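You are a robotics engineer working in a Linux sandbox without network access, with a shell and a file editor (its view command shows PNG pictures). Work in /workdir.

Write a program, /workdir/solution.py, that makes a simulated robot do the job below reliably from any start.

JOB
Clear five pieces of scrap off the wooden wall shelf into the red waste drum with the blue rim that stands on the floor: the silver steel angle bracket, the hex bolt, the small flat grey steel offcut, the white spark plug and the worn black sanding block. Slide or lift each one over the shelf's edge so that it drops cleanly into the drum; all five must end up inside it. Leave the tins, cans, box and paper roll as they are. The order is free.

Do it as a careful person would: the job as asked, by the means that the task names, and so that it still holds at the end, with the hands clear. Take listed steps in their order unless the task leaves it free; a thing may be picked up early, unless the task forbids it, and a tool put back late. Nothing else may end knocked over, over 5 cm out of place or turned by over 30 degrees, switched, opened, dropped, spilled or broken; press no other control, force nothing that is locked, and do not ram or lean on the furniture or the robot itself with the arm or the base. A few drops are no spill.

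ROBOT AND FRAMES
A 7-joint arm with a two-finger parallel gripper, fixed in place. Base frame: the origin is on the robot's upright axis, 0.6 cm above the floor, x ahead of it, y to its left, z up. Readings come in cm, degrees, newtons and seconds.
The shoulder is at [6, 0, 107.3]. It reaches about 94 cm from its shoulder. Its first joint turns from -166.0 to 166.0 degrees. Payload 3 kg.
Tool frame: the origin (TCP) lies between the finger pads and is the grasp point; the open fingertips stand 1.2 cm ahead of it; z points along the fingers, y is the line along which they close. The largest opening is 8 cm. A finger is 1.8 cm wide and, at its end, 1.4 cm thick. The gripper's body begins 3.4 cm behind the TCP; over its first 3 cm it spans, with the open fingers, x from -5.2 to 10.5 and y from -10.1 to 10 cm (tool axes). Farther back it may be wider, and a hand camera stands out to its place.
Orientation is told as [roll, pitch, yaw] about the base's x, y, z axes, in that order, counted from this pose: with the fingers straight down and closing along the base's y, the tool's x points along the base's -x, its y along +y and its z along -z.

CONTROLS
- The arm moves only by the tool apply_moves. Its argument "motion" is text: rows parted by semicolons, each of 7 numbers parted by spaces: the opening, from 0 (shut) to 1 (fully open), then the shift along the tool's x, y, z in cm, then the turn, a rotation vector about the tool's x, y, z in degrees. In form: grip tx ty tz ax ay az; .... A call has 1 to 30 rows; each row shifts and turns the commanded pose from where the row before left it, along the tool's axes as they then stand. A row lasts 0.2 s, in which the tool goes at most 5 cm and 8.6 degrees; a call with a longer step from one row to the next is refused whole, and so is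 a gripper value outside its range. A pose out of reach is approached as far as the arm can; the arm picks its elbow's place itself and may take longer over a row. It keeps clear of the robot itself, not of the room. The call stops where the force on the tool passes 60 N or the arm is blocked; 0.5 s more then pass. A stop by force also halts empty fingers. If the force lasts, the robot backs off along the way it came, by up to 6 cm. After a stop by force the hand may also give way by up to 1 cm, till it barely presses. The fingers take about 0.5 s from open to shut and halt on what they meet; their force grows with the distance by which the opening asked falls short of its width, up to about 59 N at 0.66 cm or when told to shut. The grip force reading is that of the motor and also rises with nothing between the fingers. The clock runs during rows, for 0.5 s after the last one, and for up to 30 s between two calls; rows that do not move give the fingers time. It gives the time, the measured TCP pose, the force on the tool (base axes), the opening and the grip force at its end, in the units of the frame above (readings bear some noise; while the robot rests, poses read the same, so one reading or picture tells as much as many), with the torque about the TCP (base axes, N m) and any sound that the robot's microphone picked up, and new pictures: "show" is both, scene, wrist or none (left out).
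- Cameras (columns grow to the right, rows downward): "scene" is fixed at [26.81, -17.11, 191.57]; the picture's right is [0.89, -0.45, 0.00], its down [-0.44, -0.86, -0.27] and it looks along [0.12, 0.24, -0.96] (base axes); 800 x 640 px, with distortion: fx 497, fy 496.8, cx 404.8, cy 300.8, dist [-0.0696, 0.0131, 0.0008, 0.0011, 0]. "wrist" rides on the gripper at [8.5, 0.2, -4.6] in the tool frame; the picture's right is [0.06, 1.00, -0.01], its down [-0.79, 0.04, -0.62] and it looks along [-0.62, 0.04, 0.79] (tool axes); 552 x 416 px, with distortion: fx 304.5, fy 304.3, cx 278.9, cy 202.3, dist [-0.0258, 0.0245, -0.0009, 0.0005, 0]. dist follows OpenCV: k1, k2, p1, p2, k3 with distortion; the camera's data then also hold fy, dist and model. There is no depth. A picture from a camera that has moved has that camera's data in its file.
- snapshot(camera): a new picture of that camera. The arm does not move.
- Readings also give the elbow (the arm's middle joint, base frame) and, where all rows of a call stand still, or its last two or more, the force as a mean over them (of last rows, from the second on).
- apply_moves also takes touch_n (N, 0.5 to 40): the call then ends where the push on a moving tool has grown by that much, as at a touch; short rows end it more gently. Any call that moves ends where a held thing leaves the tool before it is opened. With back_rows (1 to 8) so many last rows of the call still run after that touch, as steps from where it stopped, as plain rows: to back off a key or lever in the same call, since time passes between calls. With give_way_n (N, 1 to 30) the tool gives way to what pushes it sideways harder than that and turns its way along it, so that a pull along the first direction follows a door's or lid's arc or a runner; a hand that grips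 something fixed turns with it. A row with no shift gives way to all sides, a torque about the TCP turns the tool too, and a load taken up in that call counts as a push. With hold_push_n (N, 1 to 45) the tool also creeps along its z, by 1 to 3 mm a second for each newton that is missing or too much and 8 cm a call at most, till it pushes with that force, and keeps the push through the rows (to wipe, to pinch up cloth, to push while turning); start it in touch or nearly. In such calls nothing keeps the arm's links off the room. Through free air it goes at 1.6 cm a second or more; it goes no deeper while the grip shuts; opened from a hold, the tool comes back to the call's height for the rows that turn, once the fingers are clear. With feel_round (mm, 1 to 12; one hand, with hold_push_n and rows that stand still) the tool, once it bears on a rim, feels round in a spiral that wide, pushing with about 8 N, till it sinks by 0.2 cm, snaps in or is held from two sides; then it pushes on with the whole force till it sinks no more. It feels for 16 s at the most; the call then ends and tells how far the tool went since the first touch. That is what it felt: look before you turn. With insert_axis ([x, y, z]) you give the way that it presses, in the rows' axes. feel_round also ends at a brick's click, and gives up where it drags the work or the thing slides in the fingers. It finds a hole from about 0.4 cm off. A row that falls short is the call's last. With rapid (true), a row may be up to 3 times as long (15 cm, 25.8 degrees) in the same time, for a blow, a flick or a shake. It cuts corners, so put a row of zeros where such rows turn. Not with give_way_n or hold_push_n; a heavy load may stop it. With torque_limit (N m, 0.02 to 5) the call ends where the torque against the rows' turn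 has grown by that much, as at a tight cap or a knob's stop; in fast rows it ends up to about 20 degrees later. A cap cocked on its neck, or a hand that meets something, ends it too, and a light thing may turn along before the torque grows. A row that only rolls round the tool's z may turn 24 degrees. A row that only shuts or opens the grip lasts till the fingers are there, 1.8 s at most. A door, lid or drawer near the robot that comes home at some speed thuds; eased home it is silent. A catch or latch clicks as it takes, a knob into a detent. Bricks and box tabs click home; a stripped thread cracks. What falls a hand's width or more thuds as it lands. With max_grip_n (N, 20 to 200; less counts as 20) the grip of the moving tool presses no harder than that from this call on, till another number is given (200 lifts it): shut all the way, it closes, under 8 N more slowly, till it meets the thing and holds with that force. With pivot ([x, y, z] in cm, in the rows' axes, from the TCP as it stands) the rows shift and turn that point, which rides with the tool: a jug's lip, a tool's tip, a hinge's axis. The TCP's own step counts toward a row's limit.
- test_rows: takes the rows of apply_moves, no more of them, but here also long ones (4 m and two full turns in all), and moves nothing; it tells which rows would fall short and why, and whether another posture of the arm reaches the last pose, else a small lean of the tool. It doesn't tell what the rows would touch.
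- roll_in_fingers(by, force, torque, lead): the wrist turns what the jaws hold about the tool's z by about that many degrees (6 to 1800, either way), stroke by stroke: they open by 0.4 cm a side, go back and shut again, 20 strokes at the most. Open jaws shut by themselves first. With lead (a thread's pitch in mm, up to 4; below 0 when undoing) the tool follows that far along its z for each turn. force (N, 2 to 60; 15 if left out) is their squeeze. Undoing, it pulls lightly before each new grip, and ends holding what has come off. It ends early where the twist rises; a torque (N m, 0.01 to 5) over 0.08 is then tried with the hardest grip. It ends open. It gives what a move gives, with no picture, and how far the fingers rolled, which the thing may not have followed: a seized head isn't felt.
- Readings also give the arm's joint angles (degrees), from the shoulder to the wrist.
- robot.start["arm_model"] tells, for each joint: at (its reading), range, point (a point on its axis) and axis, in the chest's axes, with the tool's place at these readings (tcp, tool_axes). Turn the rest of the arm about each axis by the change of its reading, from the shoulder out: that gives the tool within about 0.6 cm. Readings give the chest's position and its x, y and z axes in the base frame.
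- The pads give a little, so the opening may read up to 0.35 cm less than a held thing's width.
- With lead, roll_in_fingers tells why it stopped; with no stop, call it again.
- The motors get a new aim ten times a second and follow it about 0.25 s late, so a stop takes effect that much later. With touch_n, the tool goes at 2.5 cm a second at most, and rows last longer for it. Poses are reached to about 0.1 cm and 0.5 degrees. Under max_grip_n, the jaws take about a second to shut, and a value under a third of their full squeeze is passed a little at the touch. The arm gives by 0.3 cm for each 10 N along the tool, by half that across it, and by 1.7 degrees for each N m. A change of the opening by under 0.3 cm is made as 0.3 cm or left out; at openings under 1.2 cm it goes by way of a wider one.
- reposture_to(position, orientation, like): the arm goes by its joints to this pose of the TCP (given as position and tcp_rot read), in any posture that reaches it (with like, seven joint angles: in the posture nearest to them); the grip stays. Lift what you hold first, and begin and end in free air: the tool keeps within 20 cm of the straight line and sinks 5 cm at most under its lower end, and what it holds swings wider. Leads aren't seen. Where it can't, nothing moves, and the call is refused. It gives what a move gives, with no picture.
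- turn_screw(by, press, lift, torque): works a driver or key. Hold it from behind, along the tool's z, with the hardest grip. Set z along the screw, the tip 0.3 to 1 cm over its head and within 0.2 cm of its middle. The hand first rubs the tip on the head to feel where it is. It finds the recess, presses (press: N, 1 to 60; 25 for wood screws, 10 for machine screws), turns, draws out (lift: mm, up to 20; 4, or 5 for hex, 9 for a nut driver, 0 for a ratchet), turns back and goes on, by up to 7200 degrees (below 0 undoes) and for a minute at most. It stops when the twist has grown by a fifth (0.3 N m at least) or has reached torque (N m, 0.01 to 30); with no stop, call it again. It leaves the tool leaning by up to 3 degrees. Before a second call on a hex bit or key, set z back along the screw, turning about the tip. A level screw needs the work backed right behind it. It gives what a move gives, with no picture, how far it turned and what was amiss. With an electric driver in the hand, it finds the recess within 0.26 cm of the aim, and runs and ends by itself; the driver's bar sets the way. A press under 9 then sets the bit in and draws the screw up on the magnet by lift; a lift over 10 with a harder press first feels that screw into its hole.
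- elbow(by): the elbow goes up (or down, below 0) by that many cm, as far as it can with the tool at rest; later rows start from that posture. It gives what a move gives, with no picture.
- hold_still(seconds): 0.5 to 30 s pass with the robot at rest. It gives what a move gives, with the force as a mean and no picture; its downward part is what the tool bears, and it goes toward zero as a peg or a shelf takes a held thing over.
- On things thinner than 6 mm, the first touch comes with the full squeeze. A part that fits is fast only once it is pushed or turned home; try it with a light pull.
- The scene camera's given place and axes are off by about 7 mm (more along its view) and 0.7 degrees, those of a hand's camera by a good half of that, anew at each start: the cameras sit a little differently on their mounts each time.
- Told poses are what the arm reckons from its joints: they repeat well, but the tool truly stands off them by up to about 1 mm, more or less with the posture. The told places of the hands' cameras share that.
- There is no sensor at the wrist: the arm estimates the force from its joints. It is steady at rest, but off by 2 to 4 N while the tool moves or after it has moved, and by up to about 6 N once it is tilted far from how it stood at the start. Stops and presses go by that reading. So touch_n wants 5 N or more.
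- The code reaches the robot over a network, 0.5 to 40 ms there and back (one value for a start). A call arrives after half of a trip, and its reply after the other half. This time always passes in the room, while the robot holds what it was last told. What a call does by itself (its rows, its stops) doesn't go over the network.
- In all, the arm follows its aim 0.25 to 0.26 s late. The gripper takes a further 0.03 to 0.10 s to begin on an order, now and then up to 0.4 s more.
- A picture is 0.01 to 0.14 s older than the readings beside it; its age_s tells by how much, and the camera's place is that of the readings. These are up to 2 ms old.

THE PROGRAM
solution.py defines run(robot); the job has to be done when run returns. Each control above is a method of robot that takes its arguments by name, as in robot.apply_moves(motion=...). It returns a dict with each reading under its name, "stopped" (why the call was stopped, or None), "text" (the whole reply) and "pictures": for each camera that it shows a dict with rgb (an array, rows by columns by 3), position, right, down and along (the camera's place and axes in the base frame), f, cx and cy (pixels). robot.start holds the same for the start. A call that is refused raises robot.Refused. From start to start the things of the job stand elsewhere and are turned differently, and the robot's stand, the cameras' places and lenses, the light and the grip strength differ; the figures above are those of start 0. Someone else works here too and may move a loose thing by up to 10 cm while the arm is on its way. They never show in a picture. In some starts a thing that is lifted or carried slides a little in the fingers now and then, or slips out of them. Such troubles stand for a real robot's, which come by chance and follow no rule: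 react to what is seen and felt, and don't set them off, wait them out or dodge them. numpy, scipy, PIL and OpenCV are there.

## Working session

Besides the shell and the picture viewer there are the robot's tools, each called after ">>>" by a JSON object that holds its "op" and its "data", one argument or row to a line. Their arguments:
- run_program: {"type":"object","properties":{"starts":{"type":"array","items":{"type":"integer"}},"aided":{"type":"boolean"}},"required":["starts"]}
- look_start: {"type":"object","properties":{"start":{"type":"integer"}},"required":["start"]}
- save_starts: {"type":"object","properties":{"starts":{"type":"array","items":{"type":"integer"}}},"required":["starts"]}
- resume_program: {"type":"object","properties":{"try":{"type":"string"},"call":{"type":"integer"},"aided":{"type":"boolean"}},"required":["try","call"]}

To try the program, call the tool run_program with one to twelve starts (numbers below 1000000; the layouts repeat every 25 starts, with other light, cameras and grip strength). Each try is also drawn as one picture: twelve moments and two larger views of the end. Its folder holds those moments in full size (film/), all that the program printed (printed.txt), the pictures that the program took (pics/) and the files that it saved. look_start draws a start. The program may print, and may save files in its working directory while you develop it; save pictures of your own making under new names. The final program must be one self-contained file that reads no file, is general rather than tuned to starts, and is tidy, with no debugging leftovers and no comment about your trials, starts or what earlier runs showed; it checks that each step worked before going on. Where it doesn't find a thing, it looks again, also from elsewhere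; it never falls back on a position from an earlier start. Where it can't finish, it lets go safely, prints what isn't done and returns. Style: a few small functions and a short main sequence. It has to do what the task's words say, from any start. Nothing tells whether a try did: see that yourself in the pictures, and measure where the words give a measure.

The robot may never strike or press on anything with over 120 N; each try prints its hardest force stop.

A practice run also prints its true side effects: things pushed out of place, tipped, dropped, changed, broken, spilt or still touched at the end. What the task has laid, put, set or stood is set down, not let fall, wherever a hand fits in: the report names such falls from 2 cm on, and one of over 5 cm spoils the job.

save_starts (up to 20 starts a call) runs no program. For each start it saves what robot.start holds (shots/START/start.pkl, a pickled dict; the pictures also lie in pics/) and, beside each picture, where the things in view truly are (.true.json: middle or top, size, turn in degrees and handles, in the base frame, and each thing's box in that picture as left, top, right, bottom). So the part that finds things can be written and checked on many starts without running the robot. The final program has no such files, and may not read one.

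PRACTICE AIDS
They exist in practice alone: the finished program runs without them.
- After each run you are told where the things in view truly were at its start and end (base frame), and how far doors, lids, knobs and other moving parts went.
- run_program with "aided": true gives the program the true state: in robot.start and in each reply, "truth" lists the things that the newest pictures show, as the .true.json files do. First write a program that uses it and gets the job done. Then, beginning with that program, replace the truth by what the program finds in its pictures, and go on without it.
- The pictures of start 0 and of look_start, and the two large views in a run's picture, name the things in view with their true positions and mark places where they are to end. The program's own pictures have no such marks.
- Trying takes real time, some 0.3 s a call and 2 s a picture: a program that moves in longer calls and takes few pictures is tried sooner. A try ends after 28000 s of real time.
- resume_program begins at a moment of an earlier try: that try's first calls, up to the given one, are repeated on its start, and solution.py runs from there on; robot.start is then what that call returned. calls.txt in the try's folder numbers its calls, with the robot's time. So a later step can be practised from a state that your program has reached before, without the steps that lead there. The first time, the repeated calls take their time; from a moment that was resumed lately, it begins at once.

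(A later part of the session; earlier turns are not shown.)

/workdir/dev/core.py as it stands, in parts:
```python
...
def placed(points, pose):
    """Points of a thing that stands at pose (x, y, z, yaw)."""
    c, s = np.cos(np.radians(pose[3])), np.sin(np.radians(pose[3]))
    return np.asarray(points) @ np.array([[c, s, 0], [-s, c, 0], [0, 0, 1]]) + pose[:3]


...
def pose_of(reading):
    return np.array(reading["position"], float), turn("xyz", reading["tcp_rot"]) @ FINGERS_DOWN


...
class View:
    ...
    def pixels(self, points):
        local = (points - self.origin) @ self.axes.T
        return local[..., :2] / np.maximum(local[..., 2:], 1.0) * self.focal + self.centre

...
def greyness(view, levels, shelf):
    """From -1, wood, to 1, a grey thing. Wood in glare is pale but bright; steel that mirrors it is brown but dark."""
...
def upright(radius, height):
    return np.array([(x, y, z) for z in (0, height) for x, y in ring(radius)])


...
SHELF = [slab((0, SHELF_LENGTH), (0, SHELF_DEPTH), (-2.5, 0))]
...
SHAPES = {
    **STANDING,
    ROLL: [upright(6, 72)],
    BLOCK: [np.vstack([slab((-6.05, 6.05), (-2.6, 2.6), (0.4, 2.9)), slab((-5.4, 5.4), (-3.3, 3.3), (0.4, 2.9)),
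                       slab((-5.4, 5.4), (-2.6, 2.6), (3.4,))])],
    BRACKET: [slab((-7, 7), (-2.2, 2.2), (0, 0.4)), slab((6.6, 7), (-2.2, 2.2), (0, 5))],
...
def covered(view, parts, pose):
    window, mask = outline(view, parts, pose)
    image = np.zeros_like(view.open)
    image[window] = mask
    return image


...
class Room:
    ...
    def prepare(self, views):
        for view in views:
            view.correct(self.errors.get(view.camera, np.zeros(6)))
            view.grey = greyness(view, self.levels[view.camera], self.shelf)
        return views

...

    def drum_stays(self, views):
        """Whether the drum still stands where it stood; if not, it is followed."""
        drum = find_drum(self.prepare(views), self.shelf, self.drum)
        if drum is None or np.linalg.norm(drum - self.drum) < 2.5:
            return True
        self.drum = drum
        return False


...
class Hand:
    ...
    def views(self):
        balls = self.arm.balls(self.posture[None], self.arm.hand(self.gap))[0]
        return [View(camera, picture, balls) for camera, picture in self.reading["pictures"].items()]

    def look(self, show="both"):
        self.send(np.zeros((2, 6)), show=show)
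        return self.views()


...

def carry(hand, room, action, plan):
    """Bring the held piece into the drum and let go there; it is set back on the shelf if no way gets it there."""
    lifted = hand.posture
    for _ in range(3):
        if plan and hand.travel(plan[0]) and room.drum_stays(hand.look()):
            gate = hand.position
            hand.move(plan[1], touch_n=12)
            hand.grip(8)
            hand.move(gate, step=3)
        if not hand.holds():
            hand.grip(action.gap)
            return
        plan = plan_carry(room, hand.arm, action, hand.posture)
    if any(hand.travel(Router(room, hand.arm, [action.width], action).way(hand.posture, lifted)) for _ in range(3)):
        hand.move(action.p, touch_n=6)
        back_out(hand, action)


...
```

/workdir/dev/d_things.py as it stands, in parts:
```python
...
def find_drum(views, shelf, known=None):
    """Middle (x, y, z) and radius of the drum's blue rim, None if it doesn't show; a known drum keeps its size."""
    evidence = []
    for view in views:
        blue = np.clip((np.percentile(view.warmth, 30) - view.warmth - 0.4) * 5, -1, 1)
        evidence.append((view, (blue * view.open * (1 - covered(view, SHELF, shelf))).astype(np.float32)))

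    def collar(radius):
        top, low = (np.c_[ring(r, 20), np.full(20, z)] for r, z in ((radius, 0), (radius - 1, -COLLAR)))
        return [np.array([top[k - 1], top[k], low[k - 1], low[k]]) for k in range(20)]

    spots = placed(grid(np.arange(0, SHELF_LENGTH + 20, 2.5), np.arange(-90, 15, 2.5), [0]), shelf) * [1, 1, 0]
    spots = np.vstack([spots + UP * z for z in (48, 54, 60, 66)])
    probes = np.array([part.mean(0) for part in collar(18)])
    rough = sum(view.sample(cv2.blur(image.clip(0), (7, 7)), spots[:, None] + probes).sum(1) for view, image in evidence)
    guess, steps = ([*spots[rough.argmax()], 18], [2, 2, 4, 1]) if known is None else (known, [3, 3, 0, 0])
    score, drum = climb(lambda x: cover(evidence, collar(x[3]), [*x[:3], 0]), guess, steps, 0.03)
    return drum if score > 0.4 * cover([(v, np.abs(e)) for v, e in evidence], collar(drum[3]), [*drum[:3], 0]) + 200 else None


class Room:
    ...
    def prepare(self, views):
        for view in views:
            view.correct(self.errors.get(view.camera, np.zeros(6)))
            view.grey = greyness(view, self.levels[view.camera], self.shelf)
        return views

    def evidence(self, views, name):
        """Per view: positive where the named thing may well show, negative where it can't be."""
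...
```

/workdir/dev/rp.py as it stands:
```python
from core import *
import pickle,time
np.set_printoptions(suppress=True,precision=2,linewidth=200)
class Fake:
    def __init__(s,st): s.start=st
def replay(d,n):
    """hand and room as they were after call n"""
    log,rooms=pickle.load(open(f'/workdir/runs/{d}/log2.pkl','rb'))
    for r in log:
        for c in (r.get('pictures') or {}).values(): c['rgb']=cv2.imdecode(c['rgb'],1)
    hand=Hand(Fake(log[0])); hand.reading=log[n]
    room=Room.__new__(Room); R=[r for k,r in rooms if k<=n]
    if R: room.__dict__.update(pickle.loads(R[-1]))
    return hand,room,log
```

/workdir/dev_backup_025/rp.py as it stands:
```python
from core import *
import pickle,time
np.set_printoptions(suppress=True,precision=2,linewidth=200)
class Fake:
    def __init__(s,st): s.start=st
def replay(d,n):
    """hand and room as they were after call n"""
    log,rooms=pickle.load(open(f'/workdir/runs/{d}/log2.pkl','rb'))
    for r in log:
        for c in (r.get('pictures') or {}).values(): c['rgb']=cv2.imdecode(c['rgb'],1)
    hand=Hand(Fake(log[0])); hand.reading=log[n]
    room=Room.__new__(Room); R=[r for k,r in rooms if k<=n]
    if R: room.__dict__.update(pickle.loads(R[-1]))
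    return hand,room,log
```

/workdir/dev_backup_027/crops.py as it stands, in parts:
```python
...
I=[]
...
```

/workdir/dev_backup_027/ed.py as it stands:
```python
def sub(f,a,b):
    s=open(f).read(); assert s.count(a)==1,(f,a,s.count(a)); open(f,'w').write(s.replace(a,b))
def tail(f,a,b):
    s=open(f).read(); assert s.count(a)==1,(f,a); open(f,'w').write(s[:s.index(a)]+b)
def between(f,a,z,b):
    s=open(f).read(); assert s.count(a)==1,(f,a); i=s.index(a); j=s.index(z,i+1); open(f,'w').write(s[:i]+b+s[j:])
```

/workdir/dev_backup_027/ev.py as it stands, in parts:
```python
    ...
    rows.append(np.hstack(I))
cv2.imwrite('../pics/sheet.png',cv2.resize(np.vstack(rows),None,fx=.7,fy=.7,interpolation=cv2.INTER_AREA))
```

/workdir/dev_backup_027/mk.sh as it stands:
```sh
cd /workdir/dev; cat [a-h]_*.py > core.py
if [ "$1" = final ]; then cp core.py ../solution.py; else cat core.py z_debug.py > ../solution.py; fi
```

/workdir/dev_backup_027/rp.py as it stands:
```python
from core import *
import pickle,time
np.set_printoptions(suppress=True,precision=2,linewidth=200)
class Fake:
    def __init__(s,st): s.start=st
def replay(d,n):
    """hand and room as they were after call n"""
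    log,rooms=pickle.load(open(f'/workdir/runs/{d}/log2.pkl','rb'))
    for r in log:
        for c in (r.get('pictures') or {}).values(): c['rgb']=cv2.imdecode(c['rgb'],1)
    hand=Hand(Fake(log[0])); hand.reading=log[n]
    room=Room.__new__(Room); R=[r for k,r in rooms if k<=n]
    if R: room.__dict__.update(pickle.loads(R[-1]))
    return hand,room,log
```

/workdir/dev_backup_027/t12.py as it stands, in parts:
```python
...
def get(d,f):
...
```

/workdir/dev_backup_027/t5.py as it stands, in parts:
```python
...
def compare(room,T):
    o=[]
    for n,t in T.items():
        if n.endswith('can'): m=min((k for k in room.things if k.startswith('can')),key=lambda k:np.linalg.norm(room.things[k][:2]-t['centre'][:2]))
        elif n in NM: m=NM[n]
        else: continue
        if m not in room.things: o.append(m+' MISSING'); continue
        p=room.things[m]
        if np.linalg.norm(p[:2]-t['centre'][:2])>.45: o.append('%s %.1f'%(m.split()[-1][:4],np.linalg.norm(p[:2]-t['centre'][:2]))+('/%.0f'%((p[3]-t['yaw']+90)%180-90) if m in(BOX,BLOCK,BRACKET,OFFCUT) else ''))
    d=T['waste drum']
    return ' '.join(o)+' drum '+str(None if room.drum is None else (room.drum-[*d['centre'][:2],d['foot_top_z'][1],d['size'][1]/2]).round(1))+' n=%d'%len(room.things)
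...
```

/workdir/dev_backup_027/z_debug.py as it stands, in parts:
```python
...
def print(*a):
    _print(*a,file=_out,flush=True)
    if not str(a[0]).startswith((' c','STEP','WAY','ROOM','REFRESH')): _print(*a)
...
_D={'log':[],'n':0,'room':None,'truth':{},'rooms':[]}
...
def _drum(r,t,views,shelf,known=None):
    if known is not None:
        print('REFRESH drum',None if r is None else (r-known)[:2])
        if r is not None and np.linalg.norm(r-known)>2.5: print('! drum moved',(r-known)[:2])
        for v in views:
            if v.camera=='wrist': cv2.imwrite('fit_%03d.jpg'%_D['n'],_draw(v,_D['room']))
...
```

```bash
cd /workdir/runs; grep -n -A70 "STEP.*drag steel offcut" 028_start63/debug.txt | cut -c1-220 | head -100
```

```text
157:STEP t2.1 drag steel offcut cost 10.4 at [ 2.7 -4.9  2.6] z [-0.54  0.58] cam 114 gap 8.0 spare 0.5 SHIFT [  5.13 -14.1 ]
158-WAY t0.2 [(110, -41, -14), (118, -4, 10), (106, 11, 8)] spare 4.0 
159- c117 t287.4 rows1 reposture_to [117.51  -4.13   9.96] F [-1.5, -0.9, -1.5] gap 2.18 0.2  
160- c118 t289.3 rows1 reposture_to [106.13  11.32   8.12] F [-2.6, 0.1, -0.7] gap 2.18 0.2  
161- c119 t291.6 rows3  [105.99  11.42   8.12] F [-1.4, -0.5, -0.4] gap 7.96 0.1  
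162- c120 t292.5 rows2 {'show': 'both'} [106.    11.41   8.12] F [-1.5, -0.5, -0.5] gap 7.96 0.0  
163-REFRESH t0.1 ['angle bracket gone', 'steel offcut d=[0.34 0.07 0.06] agree 0.92 err [-0.05  0.01]']
164:STEP t2.1 drag steel offcut cost 11.7 at [ 2.8 -4.9  2.4] z [-0.53  0.59] cam 118 gap 8.0 spare 0.3 SHIFT [ -0. -15.]
165-WAY t0.1 [(106, 11, 8), (106, 7, 8)] spare 4.1 
166- c121 t295.9 rows1 reposture_to [106.24   7.18   7.94] F [-1.5, -0.3, 1.3] gap 7.96 0.0  
167- c122 t297.0 rows3  [106.25   7.2    7.92] F [-1.5, -0.5, 1.3] gap 7.96 0.1  
168- c123 t298.0 rows2 {'show': 'both'} [106.24   7.19   7.92] F [-1.6, -0.5, 1.2] gap 7.96 0.1  
169-REFRESH t0.1 ['steel offcut d=[-0.02  0.05  0.58] agree 0.91 err [-0.07  0.06]']
170:STEP t2.1 drag steel offcut cost 13.0 at [ 2.7 -4.9  2.5] z [-0.53  0.58] cam 116 gap 8.0 spare 0.2 SHIFT [ -0. -15.]
171- c124 t301.0 rows1 {'touch_n': 10} [106.1    7.23   7.9 ] F [-1.8, -0.7, 1.7] gap 7.96 0.1  
172- c125 t305.7 rows21 {'touch_n': 10} [106.04  16.35   3.59] F [-3.5, -0.6, 1.0] gap 7.96 0.0  
173- c126 t307.0 rows4 {'touch_n': 10} [104.99  17.81   3.04] F [-2.2, -0.7, -1.3] gap 7.96 0.0  
174- c127 t309.9 rows12 {'touch_n': 6} [105.08  17.84   2.37] F [-2.3, 0.3, 2.0] gap 7.95 0.0 stopped in row 12: TOUCH 
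175- c128 t310.6 rows1  [105.11  17.84   2.32] F [-3.3, -0.1, 4.5] gap 7.93 0.0  
176- c129 t311.3 rows1  [105.18  17.87   2.25] F [-2.9, 0.2, 7.1] gap 7.94 0.0  
177- c130 t312.0 rows1  [105.18  17.87   2.21] F [-2.7, 0.3, 9.0] gap 7.94 0.0  
178- c131 t318.6 rows30 {'touch_n': 20} [104.95   3.21   2.11] F [1.1, 3.6, 4.3] gap 7.97 1.0  
179- c132 t319.3 rows1  [105.16   2.95   2.71] F [-2.9, -0.4, -0.8] gap 7.96 0.0  
180- c133 t320.4 rows3  [105.16   2.96   2.72] F [-3.1, -0.3, -0.6] gap 7.96 0.1  
181- c134 t321.6 rows3  [106.23   1.43   3.51] F [-2.1, 0.5, 0.0] gap 7.96 0.0  
182- c135 t323.3 rows6  [107.79  -0.26   8.05] F [-3.4, -0.3, -0.9] gap 7.96 0.1  
183- c136 t324.2 rows2 {'show': 'both'} [107.76  -0.25   8.  ] F [-3.3, -0.3, -0.9] gap 7.96 0.2  
184-REFRESH t0.1 ['steel offcut d=[-1.86 -1.57 -2.4 ] agree 0.91 err [-0.03  0.09]']
185-! failed c136 slide drag steel offcut
186:STEP t1.8 drag steel offcut cost 5.9 at [ 6.3 -0.4  1.7] z [0.21 0.05] cam -165 gap 8.0 spare 1.4 SHIFT [ -0. -10.]
187-WAY t0.1 [(108, 0, 8), (109, 0, 8), (110, 5, 7)] spare 4.1 
188- c137 t327.8 rows1 reposture_to [109.16  -0.36   7.53] F [-2.2, 1.2, -0.6] gap 7.96 0.2  
189- c138 t329.3 rows1 reposture_to [110.39   5.31   7.13] F [0.0, 0.4, 0.5] gap 7.96 0.0  
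190- c139 t330.4 rows3  [110.41   5.29   7.17] F [0.1, 0.2, 0.5] gap 7.96 0.1  
191- c140 t331.3 rows2 {'show': 'both'} [110.41   5.29   7.16] F [0.1, 0.2, 0.6] gap 7.96 0.0  
192-REFRESH t0.1 ['steel offcut d=[-0.23  0.11  0.67] agree 0.87 err [-0.26  0.19]']
193:STEP t1.8 drag steel offcut cost 6.1 at [ 1.3 -0.2  2.2] z [-0.12  0.48] cam -7 gap 0.0 spare 1.4 SHIFT [ -0. -10.]
194-WAY t0.2 [(110, 5, 7), (113, 3, 9), (108, 14, 8)] spare 2.6 
195- c141 t335.0 rows1 reposture_to [112.83   2.88   9.19] F [0.4, 2.3, 0.2] gap 7.96 0.2  
196- c142 t339.1 rows1 reposture_to [108.53  13.84   7.61] F [-2.0, 0.0, 0.9] gap 7.96 0.0  
197- c143 t340.6 rows3  [108.52  13.77   7.72] F [-1.7, -0.2, 1.1] gap 0.0 24.4  
198- c144 t341.5 rows2 {'show': 'both'} [108.52  13.77   7.71] F [-1.6, -0.3, 1.1] gap 0.0 24.1  
199-REFRESH t0.1 ['steel offcut d=[ 0.13 -0.19  0.28] agree 0.90 err [-0.14  0.01]']
200:STEP t2.2 drag steel offcut cost 6.5 at [1.3 0.3 2.1] z [0.01 0.48] cam -17 gap 0.0 spare 0.9 SHIFT [ -0. -10.]
201-WAY t0.1 [(109, 14, 8), (109, 10, 8)] spare 3.4 
202- c145 t345.2 rows1 reposture_to [108.84   9.94   7.67] F [0.2, 1.5, -0.2] gap 0.0 23.8  
203- c146 t346.4 rows3  [108.83   9.96   7.65] F [0.0, 1.2, -0.3] gap 0.0 23.8  
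204- c147 t347.3 rows2 {'show': 'both'} [108.83   9.96   7.66] F [0.0, 1.2, -0.3] gap 0.0 24.2  
205-REFRESH t0.1 ['steel offcut d=[-0.04 -0.02 -1.53] agree 0.86 err [-0.18 -0.01]']
206:STEP t2.0 drag steel offcut cost 5.7 at [1.3 0.2 2.1] z [-0.07  0.48] cam -9 gap 0.0 spare 1.5 SHIFT [ -0. -10.]
207- c148 t350.4 rows2 {'touch_n': 10} [108.68   9.89   7.64] F [0.1, 0.1, 0.3] gap 0.0 24.5  
208- c149 t355.1 rows21 {'touch_n': 10} [108.74  18.78   3.13] F [-0.9, -1.1, 0.5] gap 0.0 24.7  
209- c150 t355.9 rows1 {'touch_n': 10} [108.74  18.88   2.68] F [0.6, -0.1, 1.3] gap 0.0 24.1  
210- c151 t358.8 rows12 {'touch_n': 6} [108.65  18.94   1.86] F [-0.9, -0.4, 6.2] gap 0.0 24.1  
211- c152 t359.5 rows1  [108.65  18.94   1.82] F [-1.4, -0.5, 7.8] gap 0.0 24.5  
212- c153 t360.2 rows1  [108.66  18.94   1.78] F [-2.1, -0.3, 9.9] gap 0.0 24.3  
213- c154 t365.0 rows21 {'touch_n': 20} [108.68   9.08   1.76] F [2.5, 5.1, 10.4] gap 0.0 24.4  
214- c155 t365.7 rows1  [108.75   8.83   1.97] F [0.6, 1.5, -0.3] gap 0.0 24.6  
215- c156 t366.8 rows3  [108.75   8.86   2.02] F [0.4, 1.5, -0.2] gap 0.0 24.3  
216- c157 t367.7 rows2  [109.14   8.33   3.17] F [-1.0, 1.2, 1.1] gap 0.0 24.2  
217- c158 t369.5 rows6  [109.14   6.12   7.6 ] F [0.3, 0.1, 0.5] gap 0.0 24.2  
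218- c159 t370.4 rows2 {'show': 'both'} [109.14   6.13   7.61] F [0.4, 0.3, 0.6] gap 0.0 24.5  
219-REFRESH t0.1 ['steel offcut d=[-7.29 -6.68 -1.2 ] agree 0.91 err [-0.17  0.01]']
220-STEP t0.0 take steel offcut cost 0.1 at [-0.3 -0.   1.3] z [-0.05  0.11] cam -65 gap 3.8 spare 4.2 
221-WAY t0.2 [(109, 6, 8), (108, 10, 7)] spare 4.5 
222- c160 t373.3 rows1 reposture_to [108.35   9.46   6.74] F [0.7, 1.7, 0.2] gap 0.0 23.7  
223- c161 t374.6 rows3  [108.33   9.55   6.82] F [-0.1, 1.4, 0.0] gap 3.8 0.0  
224- c162 t375.6 rows2 {'show': 'both'} [108.33   9.55   6.82] F [0.0, 1.4, 0.2] gap 3.8 0.0  
225-REFRESH t0.1 ['steel offcut d=[ 0.04  0.04 -0.56] agree 0.88 err [-0.13  0.05]']
226-STEP t0.0 take steel offcut cost 0.1 at [-0.3  0.   1.3] z [-0.05  0.11] cam -66 gap 3.8 spare 4.3 
227-WAY t1.2 [(108, 10, 2), (108, 9, 7), (100, 7, 9), (113, -31, -8), (108, -42, -14)] spare 0.6 hazard 37 of 71 cm
228- c163 t378.2 rows1 {'touch_n': 10} [108.33   9.55   6.81] F [-0.5, 1.5, -0.1] gap 3.8 0.1  
229- c164 t380.8 rows10 {'touch_n': 10} [108.3    9.67   2.28] F [0.4, 1.5, 1.8] gap 3.8 0.0  
230- c165 t381.7 rows2 {'touch_n': 10} [107.93  10.36   1.84] F [-0.5, 1.0, 1.1] gap 3.8 0.1  
231- c166 t384.4 rows12 {'touch_n': 6} [107.95  10.36   1.23] F [0.4, 1.5, 3.6] gap 3.81 0.0 stopped in row 11: TOUCH 
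232- c167 t386.9 rows9  [107.95  10.35   1.23] F [0.8, 1.6, 3.1] gap 1.73 31.1  
233- c168 t387.8 rows2  [108.3    9.64   2.3 ] F [0.5, 1.7, -0.6] gap 1.73 31.2  
234- c169 t388.6 rows1 reposture_to [108.11   9.32   6.83] F [0.3, -0.3, -0.8] gap 1.73 31.4  
235- c170 t390.1 rows1 reposture_to [99.89  6.55  8.95] F [-1.1, 0.8, 0.3] gap 1.73 31.3  
236- c171 t392.1 rows1 reposture_to [112.65 -31.03  -7.51] F [2.2, 2.1, 0.7] gap 1.73 30.7  
237- c172 t394.2 rows1 reposture_to [107.92 -41.94 -14.35] F [1.4, 1.1, -0.3] gap 1.73 31.1  
238- c173 t395.1 rows2 {'show': 'both'} [107.92 -41.92 -14.35] F [1.8, 0.4, -0.7] gap 1.73 31.1  
239-REFRESH drum None
240- c174 t407.8 rows30 {'touch_n': 12} [105.63 -39.97 -44.52] F [0.6, 0.7, 1.4] gap 1.73 31.0  
241- c175 t409.3 rows3  [105.63 -39.97 -44.51] F [0.5, 0.8, 1.6] gap 8.0 0.1  [('heard', 'thud')]
242- c176 t412.0 rows11  [107.89 -41.88 -14.26] F [0.6, 0.4, -1.1] gap 8.0 0.1  
243- c177 t413.3 rows3  [107.87 -41.87 -14.26] F [0.4, 0.4, -0.9] gap 3.77 0.0  
244-STEP none t0.0
245-WAY t0.2 [(108, -42, -14), (104, -34, 16)] spare 6.0 
246- c178 t416.3 rows1 reposture_to [104.32 -33.6   16.1 ] F [0.5, 2.4, -1.6] gap 3.77 0.0  
247- c179 t417.2 rows2 {'show': 'none'} [104.33 -33.61  16.08] F [0.3, 2.6, -0.9] gap 3.77 0.0  
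```

```bash
cd /workdir/runs; grep -h "REFRESH drum" 02[678]*/debug.txt | grep -c None; grep -h "REFRESH drum" 02[678]*/debug.txt | wc -l; grep -c "REFRESH drum None" 02[678]*/debug.txt | grep -v ":0"; cd ../dev; cat crops.py sheet.py; python - <<'E'
from rp import *
hand,room,log=replay('028_start63',173)
V=room.prepare(hand.views()); I=[]
for v in V:
    blue = np.clip((np.percentile(v.warmth, 30) - v.warmth - 0.4) * 5, -1, 1)* v.open * (1 - covered(v, SHELF, room.shelf))
    im=v.rgb[:,:,::-1].copy(); P=placed(upright(room.drum[3],0),[*room.drum[:3],0])[:16]
    cv2.polylines(im,[(v.pixels(P)*16).astype(np.int32)],True,(0,255,0),1,cv2.LINE_AA,4)
    b=cv2.cvtColor((blue*127+128).astype(np.uint8),cv2.COLOR_GRAY2BGR)
    I.append(cv2.resize(np.hstack([im,b]),(1104,416)))
cv2.imwrite('../pics/sheet.png',np.vstack(I))
E
```

```text
27
123
026_start15/debug.txt:1
026_start16/debug.txt:1
026_start17/debug.txt:1
026_start18/debug.txt:1
026_start2/debug.txt:1
026_start20/debug.txt:1
026_start21/debug.txt:1
026_start23/debug.txt:1
026_start24/debug.txt:2
027_start25/debug.txt:1
027_start28/debug.txt:1
027_start31/debug.txt:1
027_start34/debug.txt:2
027_start38/debug.txt:2
027_start43/debug.txt:2
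028_start28/debug.txt:1
028_start38/debug.txt:1
028_start40/debug.txt:1
028_start41/debug.txt:1
028_start53/debug.txt:1
028_start63/debug.txt:2
028_start88/debug.txt:1
import sys,cv2,numpy as np
I=[]
for a in sys.argv[1:]:
    d,n=a.split(':'); im=cv2.imread(f'/workdir/runs/{d}/fit_{int(n):03d}.jpg'); cv2.putText(im,a,(5,20),0,.6,(0,255,255),2); I.append(im)
n=min(3,len(I)) if len(I)!=4 else 2
while len(I)%n: I.append(I[0]*0)
cv2.imwrite('/workdir/pics/sheet.png',np.vstack([np.hstack(I[i:i+n]) for i in range(0,len(I),n)]))
import sys,glob,cv2,numpy as np
d=sys.argv[1]; F=sorted(glob.glob(f'/workdir/runs/{d}/fit_*.jpg'))
if len(sys.argv)>2: F=[f for f in F if int(f[-7:-4]) in map(int,sys.argv[2:])]
I=[]
for f in F:
    im=cv2.imread(f); cv2.putText(im,f[-7:-4],(5,20),0,.7,(0,255,255),2); I.append(im)
n=min(3,len(I))
while len(I)%n: I.append(I[0]*0)
S=np.vstack([np.hstack(I[i:i+n]) for i in range(0,len(I),n)])
if len(I)>4: S=cv2.resize(S,None,fx=.75,fy=.75,interpolation=cv2.INTER_AREA)
cv2.imwrite('/workdir/pics/sheet.png',S)
```

View /workdir/pics/sheet.png

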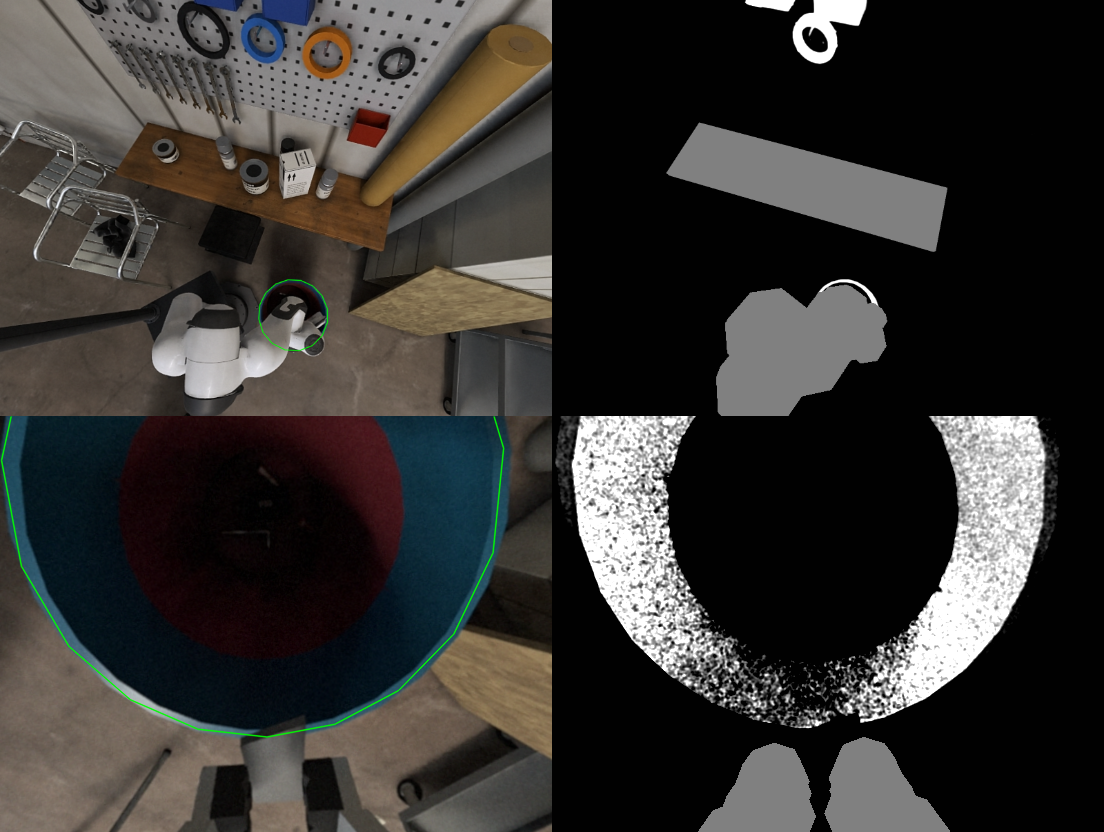

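```bash
cd /workdir/dev; python - <<'E'
from ed import *
sub('d_things.py','''    evidence = []
    for view in views:
        blue = np.clip((np.percentile(view.warmth, 30) - view.warmth - 0.4) * 5, -1, 1)
        evidence.append((view, (blue * view.open * (1 - covered(view, SHELF, shelf))).astype(np.float32)))
''','''    evidence = [(view, view.blue * view.open * (1 - covered(view, SHELF, shelf))) for view in views]
''')
sub('d_things.py','''            view.grey = greyness(view, self.levels[view.camera], self.shelf)
''','''            view.grey = greyness(view, self.levels[view.camera], self.shelf)
            view.blue = np.clip((self.levels[view.camera][0] - view.warmth - 0.4) * 5, -1, 1).astype(np.float32)
''')
E
sh mk.sh; cat > t32.py <<'E'
from t12 import *
import re
for f in sorted(glob.glob('../runs/02[678]*/log2.pkl'))[int(sys.argv[1])::2]:
    d=f.split('/')[2]; hand,views,T=get(d,f); hand,room,log=replay(d,60); room.prepare(views)
    dr=find_drum(views,room.shelf); t=T['waste drum']; tr=np.r_[t['centre'][:2],t['centre'][2]+t['size'][2]/2,t['size'][0]/2]
    o=[]
    for m in re.finditer(r' c(\d+) .*\nREFRESH drum',open(f'../runs/{d}/debug.txt').read()):
        hand.reading=log[int(m[1])]; V=room.prepare(hand.views()); r=find_drum(V,room.shelf,dr); r2=find_drum(V,room.shelf,dr+[6,-6,0,0])
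        o.append('%s/%s'%tuple(None if r is None else '%.1f'%np.linalg.norm(r-dr) for r in (r,r2)))
    print(d,'old',room.drum-tr,'new',dr-tr,o,flush=True)
E
export OMP_NUM_THREADS=1; python t32.py 0 > /tmp/a.txt 2>&1 & python t32.py 1 > /tmp/b.txt 2>&1; wait; cat /tmp/a.txt /tmp/b.txt
```

```text
026_start15 old [0.42 0.14 1.85 0.26] new [0.4  0.07 1.85 0.23] ['None/None', '0.8/0.7', '0.7/0.9', '1.1/1.1', '0.7/0.7']
026_start17 old [ 0.21 -0.01  1.4   0.44] new [ 0.2  -0.06  1.35  0.44] ['0.1/0.1', '0.2/0.1', 'None/None', '0.1/0.2', '0.5/0.4']
026_start19 old [-0.01  0.02  0.45  0.68] new [-0.09  0.04  0.88  0.64] ['0.2/0.2', '0.2/0.1', '0.3/0.3', '0.3/0.3', '0.2/0.2']
026_start20 old [ 0.12 -0.02  1.27  0.45] new [ 0.11 -0.    1.3   0.44] ['0.2/0.2', '0.1/0.1', '0.1/0.1', '0.1/0.1', 'None/None']
026_start22 old [0.02 0.33 1.   0.36] new [0.04 0.29 0.89 0.36] ['0.4/0.4', '0.3/0.3', '0.6/0.6', '0.7/0.7', '0.5/0.5']
026_start24 old [-0.24  0.01  1.48  0.41] new [-0.21 -0.    1.43  0.42] ['0.5/0.4', 'None/None', '0.3/0.3', 'None/None', '0.3/0.2']
027_start28 old [0.33 0.39 2.44 0.08] new [0.4  0.25 1.93 0.17] ['0.2/0.2', '0.4/0.5', '0.4/0.4', 'None/None']
027_start34 old [-0.24  0.2   1.74  0.39] new [-0.31  0.28  1.72  0.39] ['1.1/1.1', '0.5/0.4', '0.6/0.6', 'None/None', 'None/None']
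027_start43 old [0.08 0.22 1.3  0.48] new [0.08 0.28 1.49 0.39] ['0.2/0.2', '0.4/0.3', '0.3/0.4', '0.3/0.2', 'None/None']
028_start38 old [-0.2   0.27  1.69  0.15] new [-0.33  0.19  1.37  0.16] ['0.3/0.3', '0.3/0.3', '0.3/0.4', '0.3/0.4', '0.4/0.4']
028_start41 old [-0.21  0.04  1.54  0.49] new [-0.2   0.05  1.59  0.49] ['None/None', '0.2/0.2', '0.3/0.4', '0.4/0.4', '0.4/0.4']
028_start53 old [-0.09  0.07  1.77  0.24] new [-0.11  0.04  2.16  0.08] ['0.6/0.5', '0.6/0.6', '1.2/1.1', '1.1/1.1', 'None/None']
028_start88 old [-0.08  0.08  1.46  0.34] new [-0.15 -0.12  1.29  0.35] ['None/None', '0.8/0.8', '0.3/0.3', '0.4/0.4', '0.3/0.4']
026_start16 old [0.03 0.16 1.62 0.46] new [0.06 0.13 1.66 0.39] ['0.3/0.4', '0.2/0.3', 'None/None', '0.3/0.3', '0.1/0.1']
026_start18 old [0.06 0.05 1.51 0.42] new [0.03 0.1  1.42 0.42] ['0.3/0.3', '1.2/1.2', '0.5/0.4', 'None/None', '0.4/0.3']
026_start2 old [0.11 0.33 1.61 0.25] new [0.11 0.25 1.35 0.31] ['0.3/0.3', '0.4/0.5', '0.4/0.4', 'None/None', '0.1/0.2']
026_start21 old [-0.23 -0.07  1.61  0.44] new [-0.19 -0.06  1.54  0.47] ['0.5/0.5', '0.6/0.6', '0.2/0.2', 'None/None', '0.4/0.4']
026_start23 old [0.21 0.02 1.38 0.42] new [0.27 0.04 1.47 0.36] ['None/None', '0.1/0.2', '0.2/0.2', '0.3/0.4', '0.5/0.5']
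027_start25 old [0.04 0.45 2.02 0.07] new [0.02 0.46 1.93 0.06] ['0.7/0.7', '0.6/0.6', '0.4/0.4', 'None/None', '0.3/0.3']
027_start31 old [-0.14  0.06  1.41  0.4 ] new [-0.19  0.08  1.3   0.43] ['0.4/0.4', '0.4/0.4', '0.5/0.5', '0.6/0.6', 'None/None']
027_start38 old [-0.15  0.31  1.46  0.21] new [-0.25  0.18  1.52  0.06] ['0.3/0.3', '0.3/0.3', '0.4/0.4', '0.3/0.2']
028_start28 old [0.3  0.35 2.12 0.22] new [0.34 0.34 2.18 0.17] ['0.4/0.4', '0.4/0.4', '0.9/0.9', '0.3/0.3', 'None/None']
028_start40 old [-0.12  0.24  1.47  0.43] new [-0.08  0.27  1.6   0.4 ] ['None/None', '0.2/0.2', '0.9/0.9', '0.2/0.2', '0.2/0.2']
028_start42 old [-0.15 -0.08  1.7   0.36] new [-0.14 -0.1   1.27  0.46] ['0.0/0.0', '0.1/0.0', '0.1/0.2', '0.1/0.1', '0.0/0.0']
028_start63 old [-0.26  0.03  0.95  0.42] new [-0.22 -0.04  0.75  0.47] ['None/None', '0.5/0.5', '0.6/0.6', '0.6/0.7', '0.7/0.7']
```

```bash
cd /workdir/dev; python - <<'E'
from rp import *
import re,glob
I=[]
for d,k in [('026_start15',0),('026_start24',1),('026_start24',3),('027_start34',3),('027_start34',4),('028_start41',0)]:
    m=list(re.finditer(r' c(\d+) .*\nREFRESH drum',open(f'../runs/{d}/debug.txt').read()))[k]
    hand,room,log=replay(d,int(m[1]))
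    v=[v for v in room.prepare(hand.views()) if v.camera=='wrist'][0]
    im=v.rgb[:,:,::-1].copy(); P=placed(upright(room.drum[3],0),[*room.drum[:3],0])[:16]
    cv2.polylines(im,[(v.pixels(P)*16).astype(np.int32)],True,(0,255,0),1,cv2.LINE_AA,4)
    b=cv2.cvtColor((v.blue*v.open*127+128).astype(np.uint8),cv2.COLOR_GRAY2BGR)
    I.append(cv2.resize(np.hstack([im,b]),None,fx=.5,fy=.5))
cv2.imwrite('../pics/sheet.png',np.vstack([np.hstack(I[i:i+2]) for i in (0,2,4)]))
E
```

```text
(no output)
```

View /workdir/pics/sheet.png

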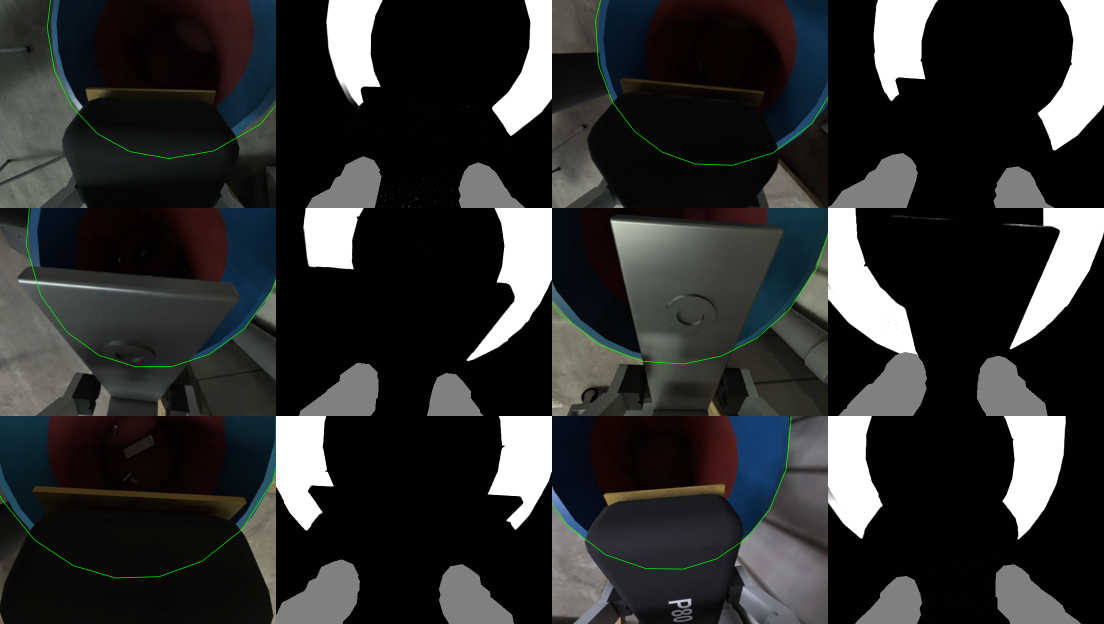

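```bash
cd /workdir/dev; python - <<'E'
from ed import *
sub('d_things.py','''    def drum_stays(self, views):
        """Whether the drum still stands where it stood; if not, it is followed."""
        drum = find_drum(self.prepare(views), self.shelf, self.drum)
''','''    def drum_stays(self, views, held):
        """Whether the drum, seen past the parts of the held piece, still stands where it stood; if not, it is followed."""
        for view in self.prepare(views):
            view.open *= cv2.dilate(covered(view, held, np.zeros(4)), np.ones((25, 25))) == 0
        drum = find_drum(views, self.shelf, self.drum)
''')
sub('h_main.py','''def carry(hand, room, action, plan):''','''def held_parts(hand, room, action):
    p, R = pose_of(hand.reading)
    return [p + (placed(part, room.things[action.name]) - action.p) @ action.R @ R.T for part in SHAPES[action.name]]


def carry(hand, room, action, plan):''')
sub('h_main.py','room.drum_stays(hand.look())','room.drum_stays(hand.look(), held_parts(hand, room, action))')
sub('z_debug.py',"if known is not None:","if known is not None:\n        if r is None: print('! drum not seen c%d'%_D['n'])")
E
sh mk.sh; python -c "import core"; awk 'length>140' core.py | wc -l; awk '{ if (length>m) m=length } END {print m}' core.py
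```

```text
1
147
```

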